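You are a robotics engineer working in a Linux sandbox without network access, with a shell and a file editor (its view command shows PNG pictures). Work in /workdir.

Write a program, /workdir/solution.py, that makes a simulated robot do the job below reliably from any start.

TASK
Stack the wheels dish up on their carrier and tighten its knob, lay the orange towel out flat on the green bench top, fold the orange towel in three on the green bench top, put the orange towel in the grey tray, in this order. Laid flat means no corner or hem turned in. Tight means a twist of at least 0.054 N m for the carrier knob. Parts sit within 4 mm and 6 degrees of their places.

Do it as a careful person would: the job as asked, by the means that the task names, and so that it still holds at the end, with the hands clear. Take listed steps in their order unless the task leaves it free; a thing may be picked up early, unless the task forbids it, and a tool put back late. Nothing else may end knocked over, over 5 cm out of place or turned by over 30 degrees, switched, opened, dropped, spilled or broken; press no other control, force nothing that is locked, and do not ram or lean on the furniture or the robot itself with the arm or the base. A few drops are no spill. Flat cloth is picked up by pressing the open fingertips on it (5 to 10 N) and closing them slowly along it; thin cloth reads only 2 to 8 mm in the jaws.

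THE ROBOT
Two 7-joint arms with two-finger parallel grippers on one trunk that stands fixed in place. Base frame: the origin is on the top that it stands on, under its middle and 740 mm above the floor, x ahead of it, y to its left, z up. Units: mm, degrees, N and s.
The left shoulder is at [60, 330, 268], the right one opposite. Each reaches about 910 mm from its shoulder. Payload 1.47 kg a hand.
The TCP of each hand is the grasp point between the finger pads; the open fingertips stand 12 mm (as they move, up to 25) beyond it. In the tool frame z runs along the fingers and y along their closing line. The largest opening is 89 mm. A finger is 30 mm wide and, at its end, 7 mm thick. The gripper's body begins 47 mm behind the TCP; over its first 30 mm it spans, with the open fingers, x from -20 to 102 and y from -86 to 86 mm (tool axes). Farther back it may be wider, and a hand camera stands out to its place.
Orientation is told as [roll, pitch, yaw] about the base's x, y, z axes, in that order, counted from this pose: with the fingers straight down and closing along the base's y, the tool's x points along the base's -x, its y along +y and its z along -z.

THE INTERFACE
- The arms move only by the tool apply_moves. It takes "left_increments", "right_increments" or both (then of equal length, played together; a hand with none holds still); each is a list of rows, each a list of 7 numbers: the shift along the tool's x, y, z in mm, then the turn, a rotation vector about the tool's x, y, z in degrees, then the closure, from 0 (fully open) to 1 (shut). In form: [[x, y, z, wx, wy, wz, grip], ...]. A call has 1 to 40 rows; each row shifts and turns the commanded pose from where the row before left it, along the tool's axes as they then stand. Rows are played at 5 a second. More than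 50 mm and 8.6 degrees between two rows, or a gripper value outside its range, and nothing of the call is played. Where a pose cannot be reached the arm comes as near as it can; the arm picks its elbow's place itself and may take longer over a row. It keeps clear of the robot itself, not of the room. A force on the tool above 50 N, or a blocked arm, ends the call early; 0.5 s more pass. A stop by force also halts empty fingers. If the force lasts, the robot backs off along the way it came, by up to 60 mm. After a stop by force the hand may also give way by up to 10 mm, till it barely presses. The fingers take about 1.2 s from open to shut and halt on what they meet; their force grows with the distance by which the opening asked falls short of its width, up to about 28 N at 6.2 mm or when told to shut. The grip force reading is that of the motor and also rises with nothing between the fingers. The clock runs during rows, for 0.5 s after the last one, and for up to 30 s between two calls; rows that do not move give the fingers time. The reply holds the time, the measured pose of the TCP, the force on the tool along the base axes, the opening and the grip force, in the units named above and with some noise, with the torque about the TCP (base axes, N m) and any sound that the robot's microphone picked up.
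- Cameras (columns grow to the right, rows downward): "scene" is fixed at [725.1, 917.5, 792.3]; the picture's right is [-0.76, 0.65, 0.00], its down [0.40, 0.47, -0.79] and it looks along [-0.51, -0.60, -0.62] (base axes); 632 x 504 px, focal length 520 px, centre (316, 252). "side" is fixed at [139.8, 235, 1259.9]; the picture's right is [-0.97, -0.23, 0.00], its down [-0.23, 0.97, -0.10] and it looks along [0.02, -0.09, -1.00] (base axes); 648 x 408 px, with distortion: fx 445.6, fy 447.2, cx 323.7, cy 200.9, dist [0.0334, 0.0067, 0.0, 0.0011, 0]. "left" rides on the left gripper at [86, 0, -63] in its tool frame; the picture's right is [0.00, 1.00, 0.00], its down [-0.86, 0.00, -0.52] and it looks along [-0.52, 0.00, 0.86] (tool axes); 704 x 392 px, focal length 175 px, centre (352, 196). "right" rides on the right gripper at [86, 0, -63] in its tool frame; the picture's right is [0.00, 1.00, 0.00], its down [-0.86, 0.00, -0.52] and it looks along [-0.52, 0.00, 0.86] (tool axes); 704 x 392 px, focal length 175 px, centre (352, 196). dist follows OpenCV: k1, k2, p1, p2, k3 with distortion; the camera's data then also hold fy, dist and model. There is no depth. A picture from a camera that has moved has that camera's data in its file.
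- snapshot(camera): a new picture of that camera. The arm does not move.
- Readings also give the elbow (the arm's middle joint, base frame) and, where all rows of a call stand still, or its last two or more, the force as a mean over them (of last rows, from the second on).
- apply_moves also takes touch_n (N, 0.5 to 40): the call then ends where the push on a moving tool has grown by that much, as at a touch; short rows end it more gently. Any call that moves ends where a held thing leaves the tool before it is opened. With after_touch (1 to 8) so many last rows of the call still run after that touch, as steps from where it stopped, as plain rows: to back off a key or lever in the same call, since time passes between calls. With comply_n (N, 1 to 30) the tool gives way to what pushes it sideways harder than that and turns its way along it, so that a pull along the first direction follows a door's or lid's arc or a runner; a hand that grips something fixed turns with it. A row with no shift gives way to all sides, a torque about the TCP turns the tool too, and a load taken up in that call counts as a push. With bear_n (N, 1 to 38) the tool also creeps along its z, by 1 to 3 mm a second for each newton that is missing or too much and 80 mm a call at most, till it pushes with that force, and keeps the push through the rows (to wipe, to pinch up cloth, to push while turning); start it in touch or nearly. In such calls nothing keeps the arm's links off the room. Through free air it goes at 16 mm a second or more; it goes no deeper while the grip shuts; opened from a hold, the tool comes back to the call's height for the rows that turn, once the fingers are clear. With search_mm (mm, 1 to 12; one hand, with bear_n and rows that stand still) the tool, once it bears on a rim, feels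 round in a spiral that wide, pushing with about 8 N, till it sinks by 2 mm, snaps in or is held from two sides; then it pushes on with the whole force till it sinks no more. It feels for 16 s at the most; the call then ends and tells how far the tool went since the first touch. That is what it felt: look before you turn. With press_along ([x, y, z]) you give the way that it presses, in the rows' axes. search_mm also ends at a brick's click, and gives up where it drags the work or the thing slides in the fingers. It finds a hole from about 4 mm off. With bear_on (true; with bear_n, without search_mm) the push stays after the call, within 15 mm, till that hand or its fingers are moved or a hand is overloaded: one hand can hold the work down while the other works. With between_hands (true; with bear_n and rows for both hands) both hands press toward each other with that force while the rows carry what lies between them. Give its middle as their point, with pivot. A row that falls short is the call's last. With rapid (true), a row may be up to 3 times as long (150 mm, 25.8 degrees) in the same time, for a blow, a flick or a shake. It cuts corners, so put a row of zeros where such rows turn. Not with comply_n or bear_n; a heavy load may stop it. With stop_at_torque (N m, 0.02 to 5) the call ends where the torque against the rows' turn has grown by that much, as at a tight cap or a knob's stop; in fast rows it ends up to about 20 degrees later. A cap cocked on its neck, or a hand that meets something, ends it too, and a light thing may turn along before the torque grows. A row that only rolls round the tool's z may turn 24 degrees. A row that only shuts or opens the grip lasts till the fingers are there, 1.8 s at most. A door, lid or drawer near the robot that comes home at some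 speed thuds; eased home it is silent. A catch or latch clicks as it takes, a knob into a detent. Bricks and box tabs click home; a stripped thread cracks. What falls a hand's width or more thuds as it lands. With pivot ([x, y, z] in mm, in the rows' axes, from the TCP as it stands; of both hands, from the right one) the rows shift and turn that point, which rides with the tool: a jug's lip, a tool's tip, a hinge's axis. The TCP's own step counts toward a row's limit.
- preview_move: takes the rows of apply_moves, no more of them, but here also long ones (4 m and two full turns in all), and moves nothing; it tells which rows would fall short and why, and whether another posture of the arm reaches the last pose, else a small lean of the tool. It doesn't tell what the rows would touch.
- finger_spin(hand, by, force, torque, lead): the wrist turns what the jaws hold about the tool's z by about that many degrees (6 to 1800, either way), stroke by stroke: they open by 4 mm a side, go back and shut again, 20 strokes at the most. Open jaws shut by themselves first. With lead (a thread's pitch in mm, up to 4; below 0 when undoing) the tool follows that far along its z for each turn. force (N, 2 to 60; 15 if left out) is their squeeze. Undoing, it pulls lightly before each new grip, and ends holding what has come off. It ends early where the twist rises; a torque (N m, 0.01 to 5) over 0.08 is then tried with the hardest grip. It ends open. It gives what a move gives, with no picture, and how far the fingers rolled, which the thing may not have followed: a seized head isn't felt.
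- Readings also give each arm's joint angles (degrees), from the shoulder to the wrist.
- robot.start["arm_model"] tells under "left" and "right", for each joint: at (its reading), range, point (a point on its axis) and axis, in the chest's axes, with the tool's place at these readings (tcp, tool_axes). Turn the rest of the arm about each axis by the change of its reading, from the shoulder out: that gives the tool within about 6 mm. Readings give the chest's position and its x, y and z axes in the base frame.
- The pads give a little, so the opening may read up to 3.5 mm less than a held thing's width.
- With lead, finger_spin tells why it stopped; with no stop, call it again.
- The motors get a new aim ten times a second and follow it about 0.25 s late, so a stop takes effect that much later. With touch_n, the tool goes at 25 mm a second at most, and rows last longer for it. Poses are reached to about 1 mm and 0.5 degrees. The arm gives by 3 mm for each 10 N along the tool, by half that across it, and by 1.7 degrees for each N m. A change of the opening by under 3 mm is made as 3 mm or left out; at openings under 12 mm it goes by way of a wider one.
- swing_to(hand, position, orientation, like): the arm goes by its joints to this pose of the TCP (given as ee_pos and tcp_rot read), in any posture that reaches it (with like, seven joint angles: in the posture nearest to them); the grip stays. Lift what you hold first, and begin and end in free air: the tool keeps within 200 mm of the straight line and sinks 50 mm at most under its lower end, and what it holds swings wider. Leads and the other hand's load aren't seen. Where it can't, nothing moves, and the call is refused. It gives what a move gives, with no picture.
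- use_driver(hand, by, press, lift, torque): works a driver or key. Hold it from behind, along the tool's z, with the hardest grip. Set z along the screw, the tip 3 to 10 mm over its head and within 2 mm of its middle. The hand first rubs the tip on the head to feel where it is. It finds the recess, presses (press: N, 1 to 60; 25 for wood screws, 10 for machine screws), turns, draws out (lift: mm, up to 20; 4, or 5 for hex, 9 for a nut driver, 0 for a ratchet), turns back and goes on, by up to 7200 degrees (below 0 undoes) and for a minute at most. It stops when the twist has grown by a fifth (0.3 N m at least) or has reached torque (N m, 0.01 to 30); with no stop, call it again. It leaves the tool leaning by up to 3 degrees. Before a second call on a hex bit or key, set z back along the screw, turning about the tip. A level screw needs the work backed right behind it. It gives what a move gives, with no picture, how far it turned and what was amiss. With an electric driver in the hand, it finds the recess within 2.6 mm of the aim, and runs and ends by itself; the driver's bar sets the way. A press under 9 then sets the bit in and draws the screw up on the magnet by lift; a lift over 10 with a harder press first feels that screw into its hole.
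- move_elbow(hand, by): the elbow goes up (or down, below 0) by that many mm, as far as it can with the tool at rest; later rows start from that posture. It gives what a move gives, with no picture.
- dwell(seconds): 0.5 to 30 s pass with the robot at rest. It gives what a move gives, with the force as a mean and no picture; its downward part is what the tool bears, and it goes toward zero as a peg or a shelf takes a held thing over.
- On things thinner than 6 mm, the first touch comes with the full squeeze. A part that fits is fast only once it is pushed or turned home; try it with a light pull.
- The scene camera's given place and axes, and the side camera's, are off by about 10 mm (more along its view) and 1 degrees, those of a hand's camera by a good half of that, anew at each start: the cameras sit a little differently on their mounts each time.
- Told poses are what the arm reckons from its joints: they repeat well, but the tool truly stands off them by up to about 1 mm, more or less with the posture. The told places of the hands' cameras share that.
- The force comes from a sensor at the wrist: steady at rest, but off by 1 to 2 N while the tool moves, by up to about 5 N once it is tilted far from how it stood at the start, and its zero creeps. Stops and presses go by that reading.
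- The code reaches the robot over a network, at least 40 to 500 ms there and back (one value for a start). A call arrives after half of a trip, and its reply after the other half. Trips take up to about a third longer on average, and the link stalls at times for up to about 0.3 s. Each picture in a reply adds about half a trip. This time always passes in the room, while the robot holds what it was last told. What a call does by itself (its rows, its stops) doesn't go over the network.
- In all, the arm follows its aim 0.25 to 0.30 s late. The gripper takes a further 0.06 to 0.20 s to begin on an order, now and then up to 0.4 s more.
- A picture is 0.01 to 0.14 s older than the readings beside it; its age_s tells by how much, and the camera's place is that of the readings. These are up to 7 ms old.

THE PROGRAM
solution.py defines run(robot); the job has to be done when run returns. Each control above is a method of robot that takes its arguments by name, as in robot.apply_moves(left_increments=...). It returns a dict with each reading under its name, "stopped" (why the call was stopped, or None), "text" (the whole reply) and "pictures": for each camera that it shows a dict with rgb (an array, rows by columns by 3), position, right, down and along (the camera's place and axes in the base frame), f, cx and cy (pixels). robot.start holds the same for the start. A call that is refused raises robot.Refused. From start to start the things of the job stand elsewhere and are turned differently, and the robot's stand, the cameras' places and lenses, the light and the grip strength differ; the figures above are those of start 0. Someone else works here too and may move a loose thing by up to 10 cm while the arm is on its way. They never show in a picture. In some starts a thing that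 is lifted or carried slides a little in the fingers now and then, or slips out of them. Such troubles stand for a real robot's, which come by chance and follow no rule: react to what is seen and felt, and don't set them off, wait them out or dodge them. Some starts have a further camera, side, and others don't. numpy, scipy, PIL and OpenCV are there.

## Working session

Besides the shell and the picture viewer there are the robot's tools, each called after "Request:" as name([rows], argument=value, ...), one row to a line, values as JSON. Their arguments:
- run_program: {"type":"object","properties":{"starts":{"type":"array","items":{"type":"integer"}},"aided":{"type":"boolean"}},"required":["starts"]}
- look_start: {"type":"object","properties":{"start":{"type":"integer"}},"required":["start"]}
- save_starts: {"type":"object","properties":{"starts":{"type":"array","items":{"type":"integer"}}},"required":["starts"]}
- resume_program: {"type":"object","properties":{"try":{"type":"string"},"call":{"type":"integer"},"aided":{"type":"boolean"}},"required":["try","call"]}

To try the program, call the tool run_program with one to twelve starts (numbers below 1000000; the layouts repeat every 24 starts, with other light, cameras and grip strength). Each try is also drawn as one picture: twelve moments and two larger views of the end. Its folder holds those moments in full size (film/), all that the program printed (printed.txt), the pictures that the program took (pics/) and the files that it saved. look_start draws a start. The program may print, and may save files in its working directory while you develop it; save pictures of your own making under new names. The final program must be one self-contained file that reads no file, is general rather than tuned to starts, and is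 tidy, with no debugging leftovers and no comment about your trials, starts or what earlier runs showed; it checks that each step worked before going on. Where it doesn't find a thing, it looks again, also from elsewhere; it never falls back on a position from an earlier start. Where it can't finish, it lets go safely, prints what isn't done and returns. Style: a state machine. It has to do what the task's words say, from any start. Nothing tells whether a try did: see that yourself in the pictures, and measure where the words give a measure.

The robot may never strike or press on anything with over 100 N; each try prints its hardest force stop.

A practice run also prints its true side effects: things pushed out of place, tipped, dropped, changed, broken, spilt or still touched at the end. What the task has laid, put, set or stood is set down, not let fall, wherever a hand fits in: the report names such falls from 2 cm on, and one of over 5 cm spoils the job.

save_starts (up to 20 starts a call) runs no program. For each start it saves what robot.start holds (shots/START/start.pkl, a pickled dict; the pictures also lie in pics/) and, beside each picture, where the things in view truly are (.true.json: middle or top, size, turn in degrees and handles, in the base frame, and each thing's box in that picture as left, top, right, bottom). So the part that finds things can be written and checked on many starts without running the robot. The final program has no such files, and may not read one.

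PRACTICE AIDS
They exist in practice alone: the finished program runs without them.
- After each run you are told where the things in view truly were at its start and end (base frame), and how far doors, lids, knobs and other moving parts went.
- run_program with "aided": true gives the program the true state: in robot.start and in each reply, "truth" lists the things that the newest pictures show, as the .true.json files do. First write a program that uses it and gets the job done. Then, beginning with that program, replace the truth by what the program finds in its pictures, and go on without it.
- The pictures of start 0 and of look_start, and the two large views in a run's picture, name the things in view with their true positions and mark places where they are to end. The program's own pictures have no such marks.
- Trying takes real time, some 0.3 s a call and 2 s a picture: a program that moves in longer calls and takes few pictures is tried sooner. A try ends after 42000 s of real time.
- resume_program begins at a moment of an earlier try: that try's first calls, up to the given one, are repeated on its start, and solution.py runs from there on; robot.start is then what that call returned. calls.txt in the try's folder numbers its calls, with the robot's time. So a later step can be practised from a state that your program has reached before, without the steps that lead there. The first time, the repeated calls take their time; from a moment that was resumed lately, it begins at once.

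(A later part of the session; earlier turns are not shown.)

```bash
cd /workdir; cat src/a_core.py
```

```text
"""Stack the wheels on their carrier and tighten its knob, then lay the towel out flat, fold it
in three and put it in the tray.

Units are mm, degrees and N, in the base frame. A pose is [x, y, z, heading, lean_x, lean_y]: the
TCP, the compass direction of the hand's camera side, and how far the wrist leans along x and y.
"""
import math
from collections import Counter, namedtuple
from enum import Enum, auto
from itertools import product

import cv2
import numpy as np
from scipy.optimize import least_squares
from scipy.spatial.transform import Rotation

# The robot.
HANDS = ("left", "right")
OTHER = {"left": "right", "right": "left"}
SIDE = {"left": 1.0, "right": -1.0}
SHOULDER = {"left": np.array([60.0, 330.0, 268.0]), "right": np.array([60.0, -330.0, 268.0])}
UPPER_ARM, FOREARM, WRIST_OFFSET, HAND_LENGTH = 297.7, 351.2, 76.0, 247.0
SHOULDER_HOUSING = 88.0  # how far its middle stands out to the inner side of the arm
WRIST_SPAN = (142.0, 638.0)  # least and greatest distance from the shoulder to the wrist
ROLL_LIMIT = 165.0
ELBOW_SWING_LIMIT = 120.0  # sideways from its highest place
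WOUND_UP = 80.0  # twist of the upper arm beyond which raising the elbow no longer undoes it
ELBOW_BACK_LIMIT = -100.0  # there is a wall behind the robot
OPEN = 88.9
CAMERA = (92.0, 0.0, -72.0)  # middle of a hand camera's housing, in the tool frame

# The things.
WHEEL_COUNT, WHEEL_RADIUS, WHEEL_HEIGHT = 4, 28.0, 26.0
HUB_RADIUS, HUB_HEIGHT = 22.5, 25.5
KNOB_RADIUS, KNOB_HEIGHT, KNOB_NECK, THREAD_PITCH = 14.5, 18.0, 5.0, 1.25
FOOT_RADIUS, FOOT_HEIGHT, ROD_TOP = 45.0, 14.0, 127.0
STACK_TOP = FOOT_HEIGHT + WHEEL_COUNT * WHEEL_HEIGHT
TOWEL_LENGTH, TOWEL_WIDTH = 356.0, 254.0
TRAY_LENGTH, TRAY_WIDTH, TRAY_HEIGHT, TRAY_FLOOR = 330.0, 200.0, 25.0, 4.0


class Setback(Exception):
    """A step went wrong in a way that is worth another attempt."""


class NoWay(Setback):
    """No clear way was found for an arm, and nothing has moved."""


# ---------------------------------------------------------------------------------- geometry

def wrap(angle, period=360.0):
    return (angle + period / 2) % period - period / 2


def length(vector):
    return np.linalg.norm(vector, axis=-1)


def unit(vector):
    return vector / np.maximum(length(vector), 1e-9)[..., None]


def compass(angle):
    return np.stack([np.cos(np.radians(angle)), np.sin(np.radians(angle))], axis=-1)


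def bearing(vector):
    return np.degrees(np.arctan2(vector[..., 1], vector[..., 0]))


def turned(points, angle):
    return np.asarray(points) @ np.array([compass(angle), compass(angle + 90)])


def azimuth(hand, point):
    return bearing(point[..., :2] - SHOULDER[hand][:2])


def at_height(point, z):
    return np.array([point[0], point[1], z], float)


def shifted(pose, shift):
    """The pose moved by an (x, y) or (x, y, z) shift."""
    moved = np.array(pose, float)
    moved[..., :len(shift)] += shift
    return moved


def raised(pose, by):
    return shifted(pose, (0.0, 0.0, by))


def axes_of(pose):
    """The tool's axes, as columns, for one pose or an array of them."""
    flat = np.reshape(pose, (-1, 6))
    cos, sin = compass(flat[:, 3]).T
    zero = np.zeros(len(flat))
    upright = np.stack([cos, sin, zero, sin, -cos, zero, zero, zero, zero - 1], -1).reshape(-1, 3, 3)
    lean = Rotation.from_rotvec(np.stack([-flat[:, 5], flat[:, 4], zero], -1), degrees=True)
    return (lean.as_matrix() @ upright).reshape(np.shape(pose)[:-1] + (3, 3))


def pose_of(position, axes):
    up = -axes[:, 2]
    lean = unit(up[:2]) * math.degrees(math.atan2(length(up[:2]), up[2]))
    side = Rotation.from_rotvec([lean[1], -lean[0], 0.0], degrees=True).apply(axes[:, 0])
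    return np.array([*position, bearing(side), *lean])


def pose_holding(point, offset, heading, lean=(0.0, 0.0)):
    """The pose(s) at which the tool-frame point `offset` lies at `point`."""
    shape = np.broadcast_shapes(np.shape(point)[:-1], np.shape(heading), np.shape(lean)[:-1])
    pose = np.zeros(shape + (6,))
    pose[..., 3], pose[..., 4:] = heading, lean
    pose[..., :3] = point - point_on(pose, offset)
    return pose


def point_on(pose, offset):
    """Where the tool-frame point `offset` lies at this pose."""
    return pose[..., :3] + (axes_of(pose) @ np.asarray(offset, float)[..., None])[..., 0]


def offset_of(pose, point):
    return axes_of(pose).T @ (point - pose[:3])


def tip_length(opening):
    """How far the fingertips stand beyond the TCP; they swing out on 55 mm links."""
    return math.sqrt(55.0 ** 2 - (opening / 2 - 9.0) ** 2) - 30.0


def resampled(path, count):
    """`count` evenly numbered points along a sequence of poses or points."""
    path = np.asarray(path, float)
    where = np.linspace(0, len(path) - 1, count)
    return np.stack([np.interp(where, np.arange(len(path)), column) for column in path.T], -1)


# --------------------------------------------------------------------------- room for the arms

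class Block(namedtuple("Block", "centre radius top half angle", defaults=((0.0, 0.0), 0.0))):
    """An upright obstacle: a rectangle with the given half sides, grown by a radius."""

    def gap(self, points):
        """Distance in plan from the points to the outline, negative inside."""
        along = compass(self.angle)
        x, y = points[..., 0] - self.centre[0], points[..., 1] - self.centre[1]
        u = np.abs(x * along[0] + y * along[1]) - self.half[0]
        v = np.abs(y * along[0] - x * along[1]) - self.half[1]
        return corner_distance(u, v) - self.radius

    def distance(self, points):
        return corner_distance(self.gap(points), points[..., 2] - self.top)


def corner_distance(u, v):
    return np.hypot(np.maximum(u, 0), np.maximum(v, 0)) + np.minimum(np.maximum(u, v), 0)


TRUNK = [Block((0.0, 0.0), 26.0, 1500.0), Block((0.0, 0.0), 48.0, 100.0),
         Block((-12.0, 0.0), 4.0, 130.0, (78.0, 26.0))]
PEDESTALS = [Block(SHOULDER[hand][:2], radius, top) for hand in HANDS
             for radius, top in ((50.0, 320.0), (64.0, 12.0))]


def hand_balls(opening, load):
    """Balls [x, y, z, radius] in the tool frame that cover the hand, its camera and a round load."""
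    y, z = opening / 2, tip_length(opening)
    balls = [(*CAMERA, 28), (58, 0, -103, 18), (-48, 0, -105, 30),
             (0, 0, -145, 48), (0, 0, -200, 48), (0, 0, -250, 50)] + ([(0, 0, 19, load)] if load else [])
    for s in (-1, 1):
        balls += [(8, s * (y + 4), z - 7, 7), (-8, s * (y + 4), z - 7, 7), (0, s * (y + 7), z - 30, 15),
                  (0, s * (y + 20), z - 58, 22), (0, s * 25, -85, 38)]
    return np.array(balls, float)


def posture(hand, pose, axes):
    """Wrist and elbow of the elbow-up posture, and the mm of reach that it has to spare."""
    shoulder, tool_z = SHOULDER[hand], axes[..., 2]
    heel = pose[..., :3] - HAND_LENGTH * tool_z
    outward = unit((heel - shoulder) * [1, 1, 0])
    wrist = heel - WRIST_OFFSET * unit(outward - (outward * tool_z).sum(-1, keepdims=True) * tool_z)
    span, ahead = length(wrist - shoulder), ((wrist - shoulder) * outward).sum(-1)
    bend = np.arccos(np.clip((UPPER_ARM ** 2 + span ** 2 - FOREARM ** 2) / (2 * UPPER_ARM * span), -1, 1))
    rise = (np.arctan2(wrist[..., 2] - shoulder[2], ahead) + bend)[..., None]
    elbow = shoulder + UPPER_ARM * (np.cos(rise) * outward + np.sin(rise) * [0, 0, 1])
    spare = np.minimum.reduce([span - WRIST_SPAN[0], WRIST_SPAN[1] - span, ahead - 110.0, wall_gap(elbow, outward) - 5.0])
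    return wrist, elbow, spare


def wall_gap(elbow, outward):
    """Room between the wall and the elbow, whose housing stands out to the side of the arm."""
    return elbow[..., 0] - 30.0 * np.abs(outward[..., 1]) - ELBOW_BACK_LIMIT


class Body:
    """One arm as a set of balls, at a pose or an array of poses."""

    def __init__(self, hand, pose, opening, load=0.0, first_joint=None):
        self.hand, self.pose = hand, pose
        axes, balls = axes_of(pose), hand_balls(opening, load)
        wrist, elbow, self.spare = posture(hand, pose, axes)
        outer_side = SIDE[hand] * unit(np.cross([0, 0, 1], wrist - SHOULDER[hand]))
        housing = -outer_side if first_joint is None else np.append(compass(-SIDE[hand] * (first_joint + 90.0)), 0.0)
        links = [wrist + 60.0 * outer_side, SHOULDER[hand] + SHOULDER_HOUSING * housing]
        links += [wrist + t * (elbow - wrist) for t in (0.0, 0.25, 0.5, 0.75, 1.0)]
        links += [elbow + t * (SHOULDER[hand] - elbow) for t in (0.3, 0.6, 1.0)]
        self.in_hand = len(balls)
        self.centres = np.concatenate([pose[..., None, :3] + balls[:, :3] @ np.swapaxes(axes, -1, -2),
                                       np.stack(links, -2)], -2)
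        self.radii = np.concatenate([balls[:, 3], [55, 62, 58, 58, 58, 62, 68, 62, 62, 75]])

    def roll(self):
        """How far the last joint may be turned; a sideways lean turns it, the more so with an inward one."""
        ahead, lean = azimuth(self.hand, self.centres[..., 5, :]), self.pose[..., 4:]
        outward, sideways = (lean * compass(ahead)).sum(-1), (lean * compass(ahead + 90.0)).sum(-1)
        upright = self.pose[..., 3] - ahead
        return np.maximum(np.abs(upright), np.abs(upright - sideways * np.clip(1.0 - 0.05 * outward, 0.7, 2.5)))

    def room(self, blocks):
        """The least margin at each pose: of reach, of wrist roll and to the obstacles."""
        count = self.in_hand
        hand, radii = self.centres[..., :count, :], self.radii[:count]
        margins = [self.spare, ROLL_LIMIT - self.roll(),
                   hand[..., 0, 2] - radii[0], (hand[..., 0] - radii).min(-1) - ELBOW_BACK_LIMIT + 50.0,
                   (length(hand - SHOULDER[self.hand]) - radii).min(-1) - 90.0]
        other_arm = Block(SHOULDER[OTHER[self.hand]][:2], 76.0, 600.0)
        margins += [(block.distance(self.centres) - self.radii).min(-1) for block in TRUNK]
        margins += [(block.distance(hand) - radii).min(-1) for block in [other_arm, *PEDESTALS, *blocks]]
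        return np.minimum.reduce(margins)

    def gap_to(self, other):
        apart = length(self.centres[..., :, None, :] - other.centres[..., None, :, :])
        return (apart - self.radii[:, None] - other.radii).min((-1, -2))


def arc(hand, start, goal, bulge, delay):
    """Poses from start to goal that go round the shoulder rather than past it. A `delay` over 1 puts off the roll."""
    def polar(pose):
        angle = azimuth(hand, pose)
        return [angle, length(pose[:2] - SHOULDER[hand][:2]), pose[2], pose[3] - angle,
                pose[4:] @ compass(angle), pose[4:] @ compass(angle + 90)]

    count = 2 + int(max(length(goal[:3] - start[:3]) / 55.0, length(goal[3:] - start[3:]) / 20.0, bulge / 20.0))
    angle, reach, z, roll, out, across = resampled([polar(start), polar(goal)], count).T
    part = np.linspace(0.0, 1.0, count)
    reach = reach + bulge * np.sin(math.pi * part)
    roll = roll[0] + (roll[-1] - roll[0]) * part / (part + delay * (1.0 - part))
    lean = compass(angle) * out[:, None] + compass(angle + 90) * across[:, None]
    return np.column_stack([SHOULDER[hand][:2] + compass(angle) * reach[:, None], z, angle + roll, lean])


def within_reach(hand, point, nearest, farthest):
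    """The point, moved along the line from the shoulder until it lies at a fitting distance."""
    away = point[:2] - SHOULDER[hand][:2]
    return SHOULDER[hand][:2] + unit(away) * np.clip(length(away), nearest, farthest)


def routes(hand, start, goal):
    """Ways from start to goal, the shortest first."""
    for level in (0.0, 125.0, 205.0, 280.0):
        if 0.0 < level <= min(start[2], goal[2]):
            continue
        for nearest in (300.0, 0.0)[level == 0.0:]:
            first, last = (np.array([*within_reach(hand, pose, nearest, math.inf), level, *pose[3:]])
                           if pose[2] < level else pose for pose in (start, goal))
            climb = resampled([start, first], 1 + math.ceil(length(first - start) / 55.0))
            sink = resampled([last, goal], 1 + math.ceil(length(last - goal) / 55.0))
            for delay, bulge in product((1.0, 5.0, 0.2), (0.0, 80.0, 160.0, -80.0)):
                yield np.concatenate([climb[:-1], arc(hand, first, last, bulge, delay), sink[1:]])


# ------------------------------------------------------------------------------------ motion

class Linkage:
    """Foresees how an arm's joints follow the tool, each step with the least change of angles."""

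    def __init__(self, hand, model, chest):
        self.hand, self.rest, self.axes = hand, np.array(model["at"]), unit(np.array(model["axis"]))
        self.points = np.array(model["point"]) + chest
        self.tcp, self.tool_axes = np.array(model["tcp"]) + chest, np.array(model["tool_axes"]).T

    def frames(self, angles):
        """A point on each joint's axis, these axes, the TCP and the tool's axes."""
        turn, shift, points, axes = np.eye(3), np.zeros(3), [], []
        joints = Rotation.from_rotvec(self.axes * (angles - self.rest)[:, None], degrees=True).as_matrix()
        for point, axis, joint in zip(self.points, self.axes, joints):
            points.append(turn @ point + shift)
            axes.append(turn @ axis)
            turn, shift = turn @ joint, shift + turn @ (point - joint @ point)
        return np.array(points), np.array(axes), turn @ self.tcp + shift, turn @ self.tool_axes

    def clear_steps(self, angles, poses):
        """How many steps the arm can take along the poses: with its elbow at ease, and with it off the wall."""
        angles, joints, twists = np.array(angles, float), [], []
        for pose, goal in zip(poses, axes_of(poses)):
            for part in (0.34, 0.5, 1.0):
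                points, axes, tcp, tool_axes = self.frames(angles)
                lack = np.concatenate([pose[:3] - tcp, Rotation.from_matrix(goal @ tool_axes.T).as_rotvec()])
                rates = np.vstack([np.cross(axes, tcp - points).T, axes.T])
                angles += part * np.degrees(np.linalg.pinv(rates) @ lack).clip(-30.0, 30.0)
            joints.append(self.frames(angles)[0])
            twists.append(abs(angles[2]))
        elbows, wrists = np.array(joints)[:, 3], np.array(joints)[:, 5]
        outward = unit((wrists - SHOULDER[self.hand])[:, :2])
        gap, aside = wall_gap(elbows, outward), np.abs(((elbows - SHOULDER[self.hand])[:, :2] * turned(outward, 90.0)).sum(1))
        cramped = (gap < min(0.0, gap[0] - 5.0)) | (aside > max(ELBOW_SWING_LIMIT, aside[0] + 40.0))
        if twists[0] < WOUND_UP < max(twists):
            cramped[1:] |= np.array(twists[1:]) > 0.6 * WOUND_UP
        return [np.append(barred, True).argmax() - 1 for barred in (cramped, gap < min(-14.0, gap[0] - 2.0))]


class Arms:
    """Moves the two arms by poses in the base frame and keeps their latest readings."""

    def __init__(self, robot):
        self.robot, self.reading = robot, robot.start
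        self.linkage = {hand: Linkage(hand, robot.start["arm_model"][hand], robot.start["chest position"])
                        for hand in HANDS}
        self.aim = {hand: self.pose(hand) for hand in HANDS}
        self.opening = {hand: self.width(hand) for hand in HANDS}
        self.was_hindered = False  # on the last way through free air; the next one is then felt out slowly

    def pose(self, hand):
        turn = Rotation.from_euler("xyz", self.reading[hand + "_tcp_rot"], degrees=True)
        pose = pose_of(self.reading[hand + "_ee_pos"], turn.as_matrix() * [-1, 1, -1])
        by_joint = azimuth(hand, pose) + SIDE[hand] * self.joints(hand)[6]
        pose[3] = by_joint + wrap(pose[3] - by_joint)
        return pose

    def joints(self, hand):
        return self.reading[hand + "_joint angles"]

    def width(self, hand):
        return float(np.clip(self.reading[hand + "_gripper_width"], 0.0, OPEN))

    def force(self, hand):
        return np.array(self.reading.get(hand + "_mean force", self.reading[hand + "_contact_force"]))

    def holds(self, hand):
        return self.opening[hand] == 0.0 and self.width(hand) > 1.15

    def body(self, hand):
        return Body(hand, self.aim[hand], self.width(hand), first_joint=self.joints(hand)[0])

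    def note(self, reply, hands=()):
        """Take in a reply. A hand that was stopped or fell short goes on from where it is."""
        self.reading = reply
        for hand in hands:
            pose = self.pose(hand)
            if reply["stopped"] or length(pose - self.aim[hand]) > 8.0:
                self.aim[hand] = pose
        return reply["stopped"]

    def take_over(self, reply, hand):
        """Go on from wherever a built-in skill has left the hand."""
        self.reading = reply
        self.aim[hand] = self.pose(hand)

    def rest(self, seconds):
        self.note(self.robot.dwell(seconds=seconds))

    def follow(self, paths, opening=None, step=40.0, turn=8.0, **options):
        """Lead each hand through its poses, in step with the other. Returns why it stopped, or None.

        `opening` and `step` (mm a row) are one value, or one for each pose.
        """
        count = len(next(iter(paths.values())))
        steps = np.broadcast_to(step, count)
        tracks = {hand: [np.append(self.aim[hand], self.opening[hand])] for hand in paths}
        for index in range(count):
            goals = {hand: np.append(path[index], self.opening[hand] if opening is None
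                                     else np.broadcast_to(opening, count)[index]) for hand, path in paths.items()}
            changes = [goals[hand] - tracks[hand][-1] for hand in paths]
            rows = max(max(length(c[:3]) / steps[index], length(c[3:6]) / turn) for c in changes)
            for hand, track in tracks.items():
                track.extend(resampled([track[-1], goals[hand]], max(1, math.ceil(rows - 1e-6)) + 1)[1:])
        return self.play({hand: np.array(track) for hand, track in tracks.items()}, options)

    def play(self, tracks, options):
        """Send the tracks in calls of up to 40 rows, raising an elbow where it would stray too far."""
        first, last, lifted = 0, len(next(iter(tracks.values()))) - 1, set()
        while first < last:
            clear = {hand: self.linkage[hand].clear_steps(self.joints(hand), track[first:first + 41, :6])
                     for hand, track in tracks.items()}
            cramped = min(clear, key=clear.get)
            end = first + clear[cramped][0]
            if (cramped, first) in lifted:
                end = max(end, first + min(4, *(steps[1] for steps in clear.values())))
                if end == first:
                    return "there is no room for the elbow"
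            if end > first:
                rows = {hand + "_increments": self.rows(track[first:end + 1]) for hand, track in tracks.items()}
                reply = self.robot.apply_moves(**rows, **options)
                for hand, track in tracks.items():
                    self.aim[hand], self.opening[hand] = track[end, :6].copy(), track[end, 6]
                if self.note(reply, tracks):
                    return reply["stopped"]
                if any(length(self.aim[hand][:3] - track[end, :3]) > 35.0 for hand, track in tracks.items()):
                    return "an arm fell short"
            if end < min(first + 40, last):
                lifted.add((cramped, end))
                self.note(self.robot.move_elbow(hand=cramped, by=250))
            first = end
        return None

    @staticmethod
    def rows(track):
        axes = axes_of(track[:, :6])
        into_tool = np.swapaxes(axes[:-1], 1, 2)
        shifts = (into_tool @ np.diff(track[:, :3], axis=0)[..., None])[..., 0]
        turns = Rotation.from_matrix(into_tool @ axes[1:]).as_rotvec(degrees=True)
        closures = np.clip(1.0 - track[1:, 6] / OPEN, 0.0, 1.0)
        return np.column_stack([shifts, turns, closures]).round(4).tolist()

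    def move(self, hand, *poses, **how):
        return self.follow({hand: poses}, **how)

    def grip(self, hand, opening):
        return self.move(hand, self.aim[hand], opening=opening)

    def swing(self, hand, pose, first_joint):
        """Go to an upright pose by the joints, with the first one at about this angle."""
        orientation = Rotation.from_matrix(axes_of(pose) * [-1, 1, -1]).as_euler("xyz", degrees=True)
        like = np.array([first_joint, 0.0, -SIDE[hand] * azimuth(hand, pose) - first_joint, 117.0, 0.0, 63.0, 0.0])
        reply = self.robot.swing_to(hand=hand, position=pose[:3].tolist(), orientation=orientation.tolist(), like=like.tolist())
        self.take_over(reply, hand)

    def settle(self, hand, pose):
        """Go to a nearby pose in free air and work off what the arm lacks of it."""
        self.move(hand, pose, step=15.0)
        lack = pose - self.pose(hand)
        if length(lack[:2]) > 1.5 or length(lack[4:]) > 1.0:
            self.move(hand, self.aim[hand] + 0.7 * lack)

    def route(self, hand, goal, blocks, opening, load, other, apart):
        """The first way with room to spare that stays `apart` from the other arm, else the roomiest: (margin, poses)."""
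        best = (-math.inf, None)
        for path in routes(hand, self.aim[hand], goal):
            body = Body(hand, resampled(path, 3 * len(path) - 2), opening, load)
            room = body.room(blocks)
            margin = min(room.min() - min(room[0] - 2.0, room[-1] - 2.0, 12.0), body.gap_to(other).min() - apart)
            if margin > best[0]:
                best = (margin, path)
            if margin >= 0.0:
                break
        return best

    def stages(self, goals, blocks, opening, load):
        """The paths to the goals: both hands at once where they keep apart, else one after the other."""
        wide = {hand: max(self.width(hand), opening or 0.0) for hand in HANDS}
        now = {hand: self.body(hand) for hand in HANDS}
        then = {hand: Body(hand, goals[hand], wide[hand]) if hand in goals else now[hand] for hand in HANDS}
        apart = min(now["left"].gap_to(now["right"]), then["left"].gap_to(then["right"]), 45.0) - 4.0

        def way(hand, bodies):
            return self.route(hand, goals[hand], blocks, wide[hand], load, bodies[OTHER[hand]], apart)

        late = {hand: way(hand, then) for hand in goals}
        count = max(len(path) for _, path in late.values())
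        stages = [{hand: resampled(path, count) for hand, (_, path) in late.items()}]
        margin = min(margin for margin, _ in late.values())
        if len(goals) == 2:
            gaps = Body("left", stages[0]["left"], wide["left"]).gap_to(Body("right", stages[0]["right"], wide["right"]))
            if gaps.min() < apart or margin < 0.0:
                early = {hand: way(hand, now) for hand in HANDS}
                lead = max(HANDS, key=lambda hand: min(early[hand][0], late[OTHER[hand]][0]))
                margin = min(early[lead][0], late[OTHER[lead]][0])
                stages = [{lead: early[lead][1]}, {OTHER[lead]: late[OTHER[lead]][1]}]
        if margin < -12.0:
            raise NoWay("there is no clear way for the arm")
        return stages

    def travel(self, goals, blocks, opening=None, load=0.0):
        """Bring one hand or both through free air to their goals."""
        pace = dict(rapid=True, step=45.0, turn=15.0) if load else dict(rapid=True, step=70.0, turn=23.0)
        pace = dict(step=12.0, turn=4.0, touch_n=12.0) if self.was_hindered else pace
        for stage in self.stages(goals, blocks, opening, load) if goals else []:
            self.was_hindered = True
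            stopped = self.follow({hand: [*path[1:], path[-1]] for hand, path in stage.items()}, opening, **pace)
            if stopped:
                raise Setback(stopped)
            for hand in stage:
                if length(self.pose(hand) - goals[hand]) > 8.0:
                    self.move(hand, goals[hand], step=15.0, turn=4.0, touch_n=12.0)
                if length(self.pose(hand) - goals[hand]) > 8.0:
                    raise Setback(f"the {hand} arm fell short of its goal")
            self.was_hindered = False
```

```bash
cd /workdir; cat src/b_vision.py
```

```text
# ------------------------------------------------------------------------------------ vision

class View:
    """A picture with its camera, corrected by `mount` (shift and rotation vector, camera axes)."""

    def __init__(self, picture, mount=np.zeros(6)):
        self.picture = picture
        self.position, self.axes = mounted(*told_place(picture), mount)
        self.focal = np.array([picture["f"], picture.get("fy", picture["f"])])
        self.middle = np.array([picture["cx"], picture["cy"]]) - 0.5
        image = cv2.GaussianBlur(np.asarray(picture["rgb"], np.float32), (0, 0), 0.7)
        self.red, self.green, self.blue = cv2.split(image)

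    def project(self, points):
        local = (points - self.position) @ self.axes
        return self.middle + self.focal * local[..., :2] / np.maximum(local[..., 2:], 1.0)

    def on_plane(self, pixels, z):
        """Where the rays through these pixels meet the level z, in plan."""
        flat = (np.asarray(pixels, float) - self.middle) / self.focal
        rays = flat @ self.axes[:, :2].T + self.axes[:, 2]
        return self.position[:2] + rays[..., :2] * (z - self.position[2]) / np.minimum(rays[..., 2:], -1e-3)

    def sample(self, image, points, outside=np.nan):
        pixels = np.clip(self.project(points), -1e4, 1e4).astype(np.float32)
        grid = pixels.reshape(pixels.shape[0], -1, 2)
        values = cv2.remap(np.asarray(image, np.float32), grid, None, cv2.INTER_LINEAR, borderValue=outside)
        return values.reshape(pixels.shape[:-1])

    def shows(self, points):
        """Whether the points lie within the picture and clear of the hand's own fingers."""
        column, row = np.moveaxis(self.project(points), -1, 0)
        aside, below = np.abs(column - self.middle[0]) / self.focal[0], (row - self.middle[1]) / self.focal[1]
        inside = (np.minimum(column, row) > 2) & (column < self.red.shape[1] - 3) & (row < self.red.shape[0] - 3)
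        return inside & ((below < 0.24) | (aside > 0.45 + below))

    def is_above(self, points):
        """Whether the camera looks down on the points steeply enough to place them well."""
        return length(points[..., :2] - self.position[:2]) < 1.7 * self.position[2]

    def greenness(self):
        return np.clip(np.minimum(2 * self.green - self.red - self.blue, 5 * (self.green - self.red)), 0, None)

    def warmth(self):
        return (self.red - self.green - 0.6 * np.maximum(self.green - self.blue, 0)) / (self.red + 15)

    def bench_mask(self):
        return (self.greenness() > 0.17 * self.green + 2) & (self.blue > 0.55 * self.green) & (self.green > 35)

    def hub_mask(self):
        return (self.blue < 0.72 * self.green - 8) & (self.green > 0.83 * self.red) & (self.green < 1.1 * self.red)

    def knob_mask(self):
        return (self.warmth() > 0.28) & (self.green - self.blue < 0.16 * (self.red - self.blue))

    def dark_mask(self):
        return ~self.bench_mask() & ~self.towel_mask() & (self.green < 135)

    def towel_mask(self):
        return self.warmth() > 0.15


def told_place(picture):
    axes = np.column_stack([picture["right"], picture["down"], picture["along"]])
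    return np.array(picture["position"], float), axes


def mounted(position, axes, mount):
    return position + axes @ mount[:3], axes @ Rotation.from_rotvec(mount[3:], degrees=True).as_matrix()


def blobs(mask, least):
    """The pixels (column, row) of each patch of the mask, the largest first."""
    _, labels, stats, _ = cv2.connectedComponentsWithStats(mask.astype(np.uint8))
    sizes = stats[1:, cv2.CC_STAT_AREA]
    return [np.argwhere(labels == index + 1)[:, ::-1] for index in np.argsort(-sizes)[:20] if sizes[index] >= least]


def level_grid(low, high, cell, z):
    x, y = np.meshgrid(np.arange(low[0], high[0], cell), np.arange(low[1], high[1], cell))
    return np.stack([x, y, np.full_like(x, z)], -1)


Fit = namedtuple("Fit", "centre angle grown share")


def round_rim(radius):
    normals = compass(np.arange(0.0, 360.0, 4.0))
    return radius * normals, normals


def oblong_rim(long_side, short_side):
    points, normals = [], []
    for angle in (0.0, 90.0, 180.0, 270.0):
        for t in np.linspace(-0.85, 0.85, 22):
            points.append((compass(angle) + t * compass(angle + 90)) * [long_side / 2, short_side / 2])
            normals.append(compass(angle))
    return np.array(points), np.array(normals)


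def fit_prism(view, feature, rim, heights, centre, angle=0.0, reach=8.0):
    """Fit the silhouette of an upright prism to where `feature` falls off most steeply outward."""
    centre, grown, share = np.array(centre[:2], float), 0.0, 0.0
    for span in (reach, reach / 2, 0.0):
        arms, normals = turned(rim[0], angle), turned(rim[1], angle)
        facing = ((view.position[:2] - centre - arms) * normals).sum(1) > 0
        points = np.column_stack([centre + arms, np.where(facing, *heights)])
        outward = np.column_stack([normals, np.zeros(len(normals))])
        per_mm = np.maximum(length(view.project(points + outward) - view.project(points)), 0.1)
        offsets = np.maximum(span, 2.5 / per_mm)[:, None] * np.linspace(-1, 1, 41)
        profile = view.sample(feature, points[:, None] + offsets[..., None] * outward[:, None])
        fall = np.nan_to_num(profile[:, :-4] - profile[:, 4:]).clip(0)
        steepest = fall.argmax(1)
        near = np.abs(offsets[:, 2:-2] - offsets[np.arange(len(fall)), steepest + 2][:, None]) * per_mm[:, None] < 2.0
        mass = (fall - 0.5 * fall.max(1, keepdims=True)).clip(0) * near + 1e-9
        found = (mass * offsets[:, 2:-2]).sum(1) / mass.sum(1)
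        slope = fall.max(1) / ((offsets[:, 4] - offsets[:, 0]) * per_mm)
        clear = slope > max(0.3 * np.percentile(slope, 75), 2.5)
        if clear.sum() < 12:
            return Fit(centre, angle, grown, 0.0)
        lever = np.radians(arms[:, 0] * normals[:, 1] - arms[:, 1] * normals[:, 0])
        terms = np.column_stack([normals, lever, np.ones(len(normals))])
        change, scale = np.zeros(4), np.maximum(0.5, 0.6 / per_mm)
        for softness in (8.0, 4.0, 2.0, 1.0, 1.0, 1.0):
            weights = clear / scale ** 2 / (1 + ((found - terms @ change) / (softness * scale)) ** 2) ** 2
            prior = np.diag([1e-6, 1e-6, 1e-6, 0.02 * weights.sum() + 1e-6])
            change = np.linalg.solve(terms.T * weights @ terms + prior, terms.T * weights @ found)
        centre, angle, grown = centre + change[:2], angle + change[2], change[3]
        share = np.mean(clear & (np.abs(found - terms @ change) < 1.6 * scale))
    return Fit(centre, angle, grown, share)


def fit_hub(view, centre, z=HUB_HEIGHT):
    return fit_prism(view, view.red + view.green - 1.5 * view.blue, round_rim(HUB_RADIUS), (z, z), centre, reach=6.0)


def fit_knob(view, centre, z=0.0):
    heights = (z + KNOB_NECK, z + KNOB_HEIGHT)
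    return fit_prism(view, view.red - view.green, round_rim(KNOB_RADIUS), heights, centre, reach=6.0)


def fit_foot(view, centre):
    return fit_prism(view, -view.green - 2 * view.greenness(), round_rim(FOOT_RADIUS), (0.0, FOOT_HEIGHT), centre)


class Bench:
    """The outline of the green top, as far as the views show it."""

    def __init__(self, views):
        below = []
        for view in views:
            for patch in blobs(view.bench_mask(), 1500):
                points = view.on_plane(patch, 0.0)
                below.append(points[view.is_above(points)])
        if sum(map(len, below)) < 1500:
            raise Setback("the bench top is not in view")
        points = np.concatenate(below).astype(np.float32)
        self.corners = cv2.convexHull(points)[:, 0].astype(float)
        self.inward = turned(unit(np.roll(self.corners, -1, 0) - self.corners), 90.0)
        self.low, self.high = self.corners.min(0), self.corners.max(0)

    def margin(self, points):
        """How far inside the outline the points lie."""
        return (points[..., :2] @ self.inward.T - (self.corners * self.inward).sum(1)).min(-1)


def ring_share(view, mask, centre, radius, z):
    """How much of a level circle the mask covers."""
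    ring = centre + round_rim(radius)[0]
    return view.sample(mask, np.column_stack([ring, np.full(len(ring), z)]), 0.0).mean()


def find_hubs(view, bench, z=HUB_HEIGHT):
    """Fits of the yellow hubs at this level."""
    fits = []
    for patch in blobs(view.hub_mask(), 25):
        points = view.on_plane(patch, z)
        centre = (points.min(0) + points.max(0)) / 2
        if bench.margin(centre) > -10 and 28 < np.ptp(points, axis=0).max() < 65:
            fit = fit_hub(view, centre, z)
            if fit.share > 0.6 and abs(fit.grown) < 2.5 and all(length(fit.centre - f.centre) > 30 for f in fits):
                fits.append(fit)
    return fits


def patch_middle(mask, near):
    """The pixel in the middle of the mask's patch around the given pixel; NaN where there is none."""
    whole = cv2.morphologyEx(mask.astype(np.uint8), cv2.MORPH_OPEN, np.ones((2, 2)))
    moments = [cv2.moments(cv2.convexHull(patch.astype(np.float32))) for patch in blobs(whole, 150)]
    middles = [np.array([m["m10"], m["m01"]]) / m["m00"] for m in moments if m["m00"] > 0]
    return next((middle for middle in middles if length(middle - near) < 25.0), np.full(2, np.nan))


def find_knobs(view, bench):
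    fits = []
    for patch in blobs(view.knob_mask(), 15):
        points = view.on_plane(patch, KNOB_HEIGHT - 4.0)
        if bench.margin(points.mean(0)) > -10 and 18 < np.ptp(points, axis=0).max() < 75:
            fit = fit_knob(view, points.mean(0))
            red = ring_share(view, view.knob_mask(), fit.centre, 9.0, KNOB_HEIGHT)
            on_hub = ring_share(view, view.hub_mask(), fit.centre, 24.0, KNOB_HEIGHT)
            if fit.share > 0.6 and abs(fit.grown) < 2.5 and red > 0.7 and on_hub < 0.3:
                fits.append(fit)
    return fits


def is_foot(view, fit, least_share):
    green = ring_share(view, view.bench_mask(), fit.centre, FOOT_RADIUS - 9.0, FOOT_HEIGHT / 2)
    return fit.share > least_share and -3.5 < fit.grown < 1.5 and green < 0.17 and view.shows(at_height(fit.centre, 0.0))


def count_stack(view, carrier):
    """How many wheels are on the carrier, by the level at which a hub fits over its foot."""
    misfits = [4.0]
    for count in range(1, WHEEL_COUNT + 1):
        fit = fit_hub(view, carrier, hub_level(count))
        seen = fit.share > 0.45 and ring_share(view, view.hub_mask(), fit.centre, 19.0, hub_level(count)) > 0.4
        misfits.append(0.5 * length(fit.centre - carrier) + abs(fit.grown) if seen else math.inf)
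    return int(np.argmin(misfits))


def hub_level(count):
    """Height of the top hub when so many wheels are on the carrier."""
    return FOOT_HEIGHT + (count - 1) * WHEEL_HEIGHT + HUB_HEIGHT


def shape_match(evidence, shape, cell):
    """At each cell of a plan, the mean evidence within the shape less that just around it."""
    reach = cell * math.ceil((length(np.array(shape.half)) + shape.radius + 22.0) / cell)
    gap = shape.gap(level_grid((-reach, -reach), (reach + 1, reach + 1), cell, 0.0))
    inside, around = gap < 0, (gap >= 0) & (gap < 22.0)
    return cv2.filter2D(evidence, -1, inside / inside.sum() - around / around.sum(), borderType=cv2.BORDER_CONSTANT)


def find_carriers(view, bench):
    """Fits of the carrier's dark round foot, bare or under its wheels."""
    cell = 3.0
    grid = level_grid(bench.low, bench.high, cell, 0.0)
    dark = view.dark_mask()
    covered = np.minimum(view.sample(dark, grid, 0.0), view.sample(dark, grid + [0, 0, FOOT_HEIGHT], 0.0))
    match = shape_match(covered * (bench.margin(grid) > 0), Block((0, 0), FOOT_RADIUS - 2.0, 0.0), cell)
    places = list(grid[(match == cv2.dilate(match, np.ones((15, 15)))) & (match > 0.55) & view.shows(grid)][:12])
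    places += [fit.centre for count in range(WHEEL_COUNT) for fit in find_hubs(view, bench, hub_level(count + 1))]
    fits = [fit_foot(view, place) for place in places
            if min(block.gap(place) for block in TRUNK + PEDESTALS) > FOOT_RADIUS - 10]
    return [fit for fit in fits if is_foot(view, fit, 0.57)]


def find_towels(view, bench):
    fits = []
    for patch in blobs(view.towel_mask(), 300):
        points = view.on_plane(patch, 10.0)
        points = points[bench.margin(points) > 0]
        if len(points) > len(patch) / 2 and cv2.contourArea(cv2.convexHull(points.astype(np.float32))) > 6000.0:
            fits.append(Fit(points.mean(0), 0.0, 0.0, min(len(points) / 8000.0, 1.0)))
    return fits


def tray_outline(tray):
    return Block(tray.centre, 0.0, TRAY_HEIGHT, (TRAY_LENGTH / 2, TRAY_WIDTH / 2), tray.angle)


def tray_walls(tray):
    sides = ((TRAY_LENGTH, TRAY_WIDTH), (TRAY_WIDTH, TRAY_LENGTH)) * 2
    return [Block(tray.centre + compass(tray.angle + 90.0 * index) * (across / 2 - 2.5), 3.0, TRAY_HEIGHT,
                  (2.5, along / 2), tray.angle + 90.0 * index) for index, (across, along) in enumerate(sides)]


def find_trays(view, bench):
    cell = 6.0
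    grid = level_grid(bench.low, bench.high, cell, TRAY_HEIGHT - 5)
    grey = ~view.bench_mask() & (view.green > 40) & (np.abs(view.red - view.blue) < 0.3 * view.green)
    evidence = view.sample(grey + 0.6 * view.towel_mask() - view.bench_mask(), grid, 0.0) * (bench.margin(grid) > 0)
    best = (-math.inf, None, None)
    for angle in np.arange(-90.0, 90.0, 4.0):
        match = shape_match(evidence, tray_outline(Fit((0, 0), angle, 0.0, 0.0)), cell)
        if match.max() > best[0]:
            best = (match.max(), grid.reshape(-1, 3)[match.argmax()], angle)
    fit = fit_prism(view, -150 * view.greenness() / (view.green + 20), oblong_rim(TRAY_LENGTH, TRAY_WIDTH),
                    (0.0, TRAY_HEIGHT), best[1], best[2], reach=20.0)
    return [fit] if best[0] > 1.1 and fit.share > 0.5 and abs(fit.grown) < 8.0 else []


Corner = namedtuple("Corner", "point inward angle arms merit index")
Oblong = namedtuple("Oblong", "centre angle length width")


def oblong_corners(oblong, inset=0.0):
    """Far left, far right, near left and near right corner, looking along the oblong's angle."""
    half = np.array([oblong.length, oblong.width]) / 2 - inset
    return oblong.centre + turned(np.array([(1, 1), (1, -1), (-1, 1), (-1, -1)]) * half, oblong.angle)


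class Outline:
    """The towel's outline in plan, counterclockwise, as one view shows it."""

    STEP = 2.0

    def __init__(self, view, near, z=2.0):
        grid = level_grid(near - 330.0, near + 330.0, 1.0, z)
        mask = (view.sample(view.warmth(), grid, -1.0) > 0.12).astype(np.uint8)
        loops = cv2.findContours(mask, cv2.RETR_EXTERNAL, cv2.CHAIN_APPROX_NONE)[0]
        loop = max(loops, key=cv2.contourArea, default=None)
        if loop is None or cv2.contourArea(loop) < 6000.0:
            raise Setback("the towel is not where it was")
        closed = np.concatenate([loop[:1, 0], loop[::-1, 0]]) + grid[0, 0, :2]
        run = np.concatenate([[0.0], np.cumsum(length(np.diff(closed, axis=0)))])
        points = np.stack([np.interp(np.arange(0.0, run[-1], self.STEP), run, axis) for axis in closed.T], -1)
        self.points = (np.roll(points, 1, 0) + 2 * points + np.roll(points, -1, 0)) / 4
        self.area = cv2.contourArea(loop)
        self.is_whole = view.shows(np.column_stack([points, np.full(len(points), z)])).all()
        centre, sides, angle = cv2.minAreaRect(self.points.astype(np.float32))
        self.box = Oblong(np.array(centre), wrap(angle + 90.0 * (sides[1] > sides[0]), 180.0), max(sides), min(sides))

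    def depth(self, point):
        """How far inside the outline the point lies."""
        return cv2.pointPolygonTest(self.points.astype(np.float32), tuple(map(float, point[:2])), True)

    def tip(self, way):
        """The point that lies farthest along the bearing."""
        return self.points[(self.points @ compass(way)).argmax()]

    def bluntness(self, way):
        """How far the tip along this diagonal falls short of the square corner that its two sides would make."""
        near = self.points[length(self.points - self.tip(way)) < 60.0] - self.tip(way)
        return sum((near @ compass(way + turn)).max() for turn in (-45.0, 45.0)) / math.sqrt(2.0)

    def hollow(self, one, two):
        """How far the outline falls short of the straight line between two of its points."""
        return max(-self.depth(point) for point in resampled([one, two], 25))

    def is_still_in(self, view, near):
        """Whether a later view shows this outline around the given point."""
        points = level_grid(near - 48.0, near + 49.0, 6.0, 2.0).reshape(-1, 3)
        depths = np.array([self.depth(point) for point in points])
        parallax = 8.0 if self.area > 0.85 * self.box.length * self.box.width else 18.0
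        telling = view.shows(points) & (np.abs(depths) > parallax)
        cloth = view.sample(view.towel_mask(), points, 0.0) > 0.5
        return cloth[telling & (depths > 0)].sum() >= 0.75 * (telling & (depths > 0)).sum() and (
            cloth[telling & (depths < 0)].sum() <= 0.3 * (telling & (depths < 0)).sum())

    def corners(self):
        """The tips of the outline; their merit is near 1 where they look like a corner of the cloth."""
        points = self.points
        turn = wrap(bearing(np.roll(points, -9, 0) - points) - bearing(points - np.roll(points, 9, 0)))
        peaks = (turn > 32.0) & (turn == np.max([np.roll(turn, by) for by in range(-8, 9)], axis=0))
        corners = []
        for index in np.flatnonzero(peaks):
            sides = [points[(index + way * np.arange(2, 46)) % len(points)] for way in (1, -1)]
            arms = [unit(side[10] - side[1]) for side in sides]
            straight = [self.straight_run(side) for side in sides]
            angle = (bearing(arms[1]) - bearing(arms[0])) % 360.0
            merit = math.exp(-((angle - 88.0) / 26.0) ** 2) * (0.3 + 0.4 * min(straight) + 0.3 * max(straight))
            corners.append(Corner(points[index], compass(bearing(arms[0]) + angle / 2), angle, arms, merit, index))
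        return corners

    @staticmethod
    def straight_run(side):
        """The part of a stretch of outline that runs straight from its start."""
        for end in range(4, len(side)):
            if np.abs((side[:end] - side[0]) @ turned(unit(side[end] - side[0]), 90.0)).max() > 2.5:
                return end / len(side)
        return 1.0


class HandEye:
    """Works out how the hand cameras really sit, from hubs seen from several poses."""

    SPREAD = np.array([6.0, 6.0, 8.0, 0.8, 0.8, 0.8])

    def __init__(self):
        self.mount = {hand: np.zeros(6) for hand in HANDS}
        self.marks = {hand: [] for hand in HANDS}
        self.sightings = {hand: [] for hand in HANDS}

    def is_known(self, hand):
        return len(self.sightings[hand]) >= 2 * len(self.marks[hand]) + 2

    def learn(self, hand, view, fits):
        marks = self.marks[hand]
        for fit in fits:
            if fit.share < 0.85:
                continue
            gate = (0.03 if self.is_known(hand) else 0.12) * length(at_height(fit.centre, 0) - view.position)
            gaps = [length(mark - fit.centre) for mark in marks] + [gate]
            index = int(np.argmin(gaps))
            if index == len(marks):
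                marks.append(fit.centre)
            pixel = view.project(at_height(fit.centre, HUB_HEIGHT))
            self.sightings[hand].append((index, *told_place(view.picture), pixel))
        if len(self.sightings[hand]) > len(marks):
            self.solve(hand, view)

    def solve(self, hand, lens):
        index, positions, axes, pixels = (np.array(column) for column in zip(*self.sightings[hand]))

        def misses(unknowns):
            places, turns = mounted(positions, axes, unknowns[:6])
            hubs = np.column_stack([unknowns[6:].reshape(-1, 2)[index], np.full(len(index), HUB_HEIGHT)])
            local = ((hubs - places)[:, None] @ turns)[:, 0]
            miss = (lens.middle + lens.focal * local[:, :2] / local[:, 2:] - pixels) / (0.25 + 40.0 / local[:, 2:])
            return np.concatenate([miss.ravel(), unknowns[:6] / self.SPREAD])

        guess = np.concatenate([self.mount[hand], np.ravel(self.marks[hand])])
        answer = least_squares(misses, guess, loss="soft_l1", f_scale=2.0, max_nfev=25).x
        self.mount[hand], self.marks[hand] = answer[:6], list(answer[6:].reshape(-1, 2))
```

```bash
cd /workdir; cat src/c_cell.py
```

```text
# ------------------------------------------------------------------------- what is on the bench

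HEADINGS = np.arange(-150.0, 151.0, 7.5)  # counted from the direction in which the arm points
MID_BENCH = np.array([340.0, 0.0])
SLOPES_IN_VIEW = (-0.92, 0.26)  # of a hand camera's rays, toward its side
PARKED, ASIDE = 46.0, 70.0  # how far an arm turns outward to wait, and to make way for the other


def upright_over(hand, point, z, roll=0.0):
    return np.array([point[0], point[1], z, azimuth(hand, point) + roll, 0.0, 0.0])


def parked(hand):
    return upright_over(hand, SHOULDER[hand][:2] + 430.0 * compass(PARKED * SIDE[hand]), 240.0)


def aside(hand):
    return upright_over(hand, SHOULDER[hand][:2] + 465.0 * compass(ASIDE * SIDE[hand]), 240.0)


class Cell:
    """What is known of the things on the bench, and the means to look at them again."""

    def __init__(self, robot):
        self.robot, self.arms, self.hand_eye = robot, Arms(robot), HandEye()
        self.bench = self.carrier = self.knob = self.tray = self.towel = None
        self.wheels, self.missed_pinches, self.stacked, self.surveys = [], [], 0, 0

    def look(self, hand):
        return View(self.robot.snapshot(camera=hand)["pictures"][hand], self.hand_eye.mount[hand])

    def blocks(self, but=None):
        """The rigid things as obstacles, but for the one at the given place."""
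        blocks = [Block(wheel, WHEEL_RADIUS, WHEEL_HEIGHT) for wheel in self.wheels]
        if self.knob is not None:
            blocks.append(Block(self.knob, KNOB_RADIUS, KNOB_HEIGHT))
        if self.carrier is not None:
            blocks += [Block(self.carrier, FOOT_RADIUS, FOOT_HEIGHT),
                       Block(self.carrier, WHEEL_RADIUS, hub_level(self.stacked)),
                       Block(self.carrier, KNOB_RADIUS, STACK_TOP + KNOB_HEIGHT)]
        if self.tray is not None:
            blocks += tray_walls(self.tray)
        return [block for block in blocks if but is None or length(block.centre - but) > 1.0]

    def clearance(self, points):
        """How far the points lie from the bench's edge and from all that stands on it."""
        blocks = self.blocks() + TRUNK + PEDESTALS + ([] if self.tray is None else [tray_outline(self.tray)])
        return np.minimum.reduce([block.gap(points) for block in blocks] + [self.bench.margin(points)])

    def floor(self, point):
        return TRAY_FLOOR if self.tray is not None and tray_outline(self.tray).gap(point) < 0.0 else 0.0

    def is_waiting(self, hand):
        return min(length(self.arms.aim[hand] - pose) for pose in (parked(hand), aside(hand))) < 10.0

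    def go(self, goals, **how):
        """Bring the hands to their goals; a hand without one waits at the side."""
        arms = self.arms
        self.unwind(goals)
        idle = {hand: parked(hand) for hand in HANDS if hand not in goals and not self.is_waiting(hand)}
        for hand, goal in goals.items():
            if OTHER[hand] not in goals and length(goal[:2] - SHOULDER[OTHER[hand]][:2]) < 250.0:
                arms.travel(idle, self.blocks(), **how)
                self.make_way(OTHER[hand], goal)
                idle = {}
        try:
            arms.travel({**idle, **goals}, self.blocks(), **how)
        except NoWay:
            arms.travel({hand: parked(hand) for hand in {**idle, **goals}}, self.blocks(), load=how.get("load", 0.0))
            arms.travel(goals, self.blocks(), **how)

    def unwind(self, hands):
        """Bring back to its plain posture an arm that has wound up about its upper link."""
        arms = self.arms
        wound = [hand for hand in hands if abs(arms.joints(hand)[2]) > (45.0 if self.is_waiting(hand) else WOUND_UP)]
        if wound and not any(map(arms.holds, HANDS)):
            arms.travel({hand: parked(hand) for hand in HANDS if not self.is_waiting(hand)}, self.blocks())
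            for hand in wound:
                print("DEV unwind", hand, round(arms.joints(hand)[2]))
                arms.swing(hand, parked(hand), -PARKED)

    def make_way(self, hand, point):
        """Turn the housing on a waiting arm's shoulder away from a point where the other hand works."""
        toward = SIDE[hand] * azimuth(hand, point)
        first_joint = -90.0 - toward + (95.0 if toward > -30.0 else -95.0)
        if abs(self.arms.joints(hand)[0] - first_joint) > 25.0:
            self.arms.swing(hand, aside(hand), first_joint)

    def free_hands(self):
        """Set down whatever the hands hold, open them and draw them up clear of the things."""
        arms = self.arms
        arms.rest(1.0)
        lowered = {hand: [raised(arms.aim[hand], min(30.0 - arms.aim[hand][2], 0.0))] for hand in HANDS if arms.holds(hand)}
        if lowered:
            arms.follow(lowered, step=5.0, touch_n=5.0)
        for hand in HANDS:
            aim = arms.aim[hand]
            arms.move(hand, aim, raised(aim, np.clip(175.0 - aim[2], 0.0, 70.0)),
                      opening=min(arms.width(hand) + 24.0, OPEN), step=20.0)

    def look_down_on(self, points, z, ahead=0.0, hands=HANDS):
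        """Get the points into one picture, with their middle about `ahead` of the TCP on the camera's side."""
        middle, options = np.mean(points, axis=0), []
        for hand in hands:
            poses = np.array([upright_over(hand, within_reach(hand, middle + shift, 300.0, 640.0), z, roll)
                              for shift in level_grid((-120, -120), (161, 121), 40.0, 0.0).reshape(-1, 3)[:, :2] for roll in HEADINGS])
            side, present = compass(poses[:, 3]), self.arms.aim[hand]
            slopes = (((points - poses[:, None, :2]) * side[:, None]).sum(-1) - CAMERA[0]) / (z - CAMERA[2])
            score = (np.minimum(Body(hand, poses, self.arms.width(hand)).room(self.blocks()), 20.0)
                     - 80.0 * np.abs(slopes - np.clip(slopes, *SLOPES_IN_VIEW)).max(1)
                     - 0.06 * length(poses[:, :2] + ahead * side - middle)
                     - 0.02 * np.abs(poses[:, 3] - present[3]) - 0.003 * length(poses[:, :2] - present[:2])
                     - 10.0 * (length(poses[:, :2] - SHOULDER[OTHER[hand]][:2]) < 250.0))
            options.append((score.max(), hand, poses[score.argmax()]))
        _, hand, pose = max(options, key=lambda option: option[0])
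        self.go({hand: pose})
        return self.look(hand)

    def survey(self):
        """Look over the whole bench, each time from other places."""
        ahead, roll = [(365.0, 0.0), (330.0, 90.0), (430.0, -45.0)][self.surveys % 3]
        self.surveys += 1
        pictures = []
        for middle in (165.0, -165.0):
            self.go({hand: np.array([ahead, middle + 285.0 * SIDE[hand], 320.0, roll * SIDE[hand], 0.0, 0.0])
                     for hand in HANDS}, opening=OPEN)
            pictures += [(hand, self.look(hand).picture) for hand in HANDS]
        self.take_stock(pictures)
        for hand in reversed(HANDS):
            if self.wheels and not self.hand_eye.is_known(hand):
                self.calibrate(hand)
                self.take_stock(pictures)

    def take_stock(self, pictures):
        views = [View(picture, self.hand_eye.mount[hand]) for hand, picture in pictures]
        self.bench = Bench(views)

        def best_first(finder):
            found = [(fit, view) for view in views for fit in finder(view, self.bench)]
            found.sort(key=lambda pair: length(pair[0].centre - pair[1].position[:2]) - 400.0 * pair[0].share)
            return [fit for fit, _ in found]

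        self.carrier = next((fit.centre for fit in best_first(find_carriers)), None)
        self.knob = next((fit.centre for fit in best_first(find_knobs)), None)
        self.towel = next((fit.centre for fit in best_first(find_towels)), None)
        self.tray = next(iter(best_first(find_trays)), self.tray)
        self.wheels = []
        for fit in best_first(self.loose_hubs):
            if all(length(fit.centre - wheel) > 45.0 for wheel in self.wheels):
                self.wheels.append(fit.centre)

    def loose_hubs(self, view, bench):
        fits = find_hubs(view, bench)
        if self.carrier is None or not self.stacked:
            return fits
        top = view.on_plane(view.project(at_height(self.carrier, hub_level(self.stacked))), HUB_HEIGHT)
        return [fit for fit in fits if length(fit.centre - top) > 35.0]

    def calibrate(self, hand):
        wheel = min(self.wheels, key=lambda wheel: length(wheel - (380.0, 130.0 * SIDE[hand])))
        over = within_reach(hand, np.maximum(wheel, (290.0, -np.inf)), 330.0, 620.0)
        for z, roll in ((250.0, 0.0), (165.0, 110.0), (165.0, 0.0), (165.0, -110.0)):
            self.go({hand: upright_over(hand, over, z, roll)})
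            view = self.look(hand)
            self.hand_eye.learn(hand, view, self.loose_hubs(view, self.bench))

    def see_wheel(self, hand, near):
        """Where the wheel that was last seen at `near` lies now, or None."""
        view = self.look(hand)
        self.hand_eye.learn(hand, view, self.loose_hubs(view, self.bench))
        seen = [fit.centre for fit in self.loose_hubs(View(view.picture, self.hand_eye.mount[hand]), self.bench)]
        self.wheels = [wheel for wheel in self.wheels if length(wheel - near) > 1.0]
        fresh = [place for place in seen if length(place - near) < 150.0
                 and all(length(place - wheel) > WHEEL_RADIUS for wheel in self.wheels)]
        found = min(fresh, key=lambda place: length(place - near), default=None)
        if found is not None:
            self.wheels.append(found)
        return found

    def see_knob(self, hand, near):
        fits = find_knobs(self.look(hand), self.bench)
        self.knob = min((fit.centre for fit in fits), key=lambda place: length(place - near), default=None)
        return self.knob

    def look_at_tray(self):
        """Look down on the tray and note where it stands now; returns the view."""
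        if self.tray is None:
            raise Setback("the tray is not in view")
        view = self.look_down_on(oblong_corners(Oblong(*self.tray[:2], TRAY_LENGTH, TRAY_WIDTH), -40.0), 260.0)
        fits = find_trays(view, self.bench)
        if not fits:
            raise Setback("the tray is not where it was")
        self.tray = fits[0]
        return view

    def notice_moves(self, view):
        """Follow the tray and the carrier where the view shows them well away from where they stood."""
        for fit in find_trays(view, self.bench):
            if self.tray is None or view.is_above(fit.centre) and 12.0 < length(fit.centre - self.tray.centre) < 130.0:
                print("DEV tray moved", self.tray, fit)
                self.tray = fit
        places = [fit.centre for fit in find_carriers(view, self.bench) if view.is_above(fit.centre)]
        nearest = min(places, key=lambda place: length(place - self.carrier), default=self.carrier)
        if 15.0 < length(nearest - self.carrier) < 130.0:
            print("DEV carrier moved", self.carrier, nearest)
            self.carrier = nearest

    def see_carrier(self, view):
        """Note where the carrier stands now; tell whether it is in the view."""
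        fits = [fit_foot(view, self.carrier)]
        if not is_foot(view, fits[0], 0.45):
            fits = find_carriers(view, self.bench)
        if fits:
            self.carrier = min(fits, key=lambda fit: length(fit.centre - self.carrier)).centre
        return bool(fits)
```

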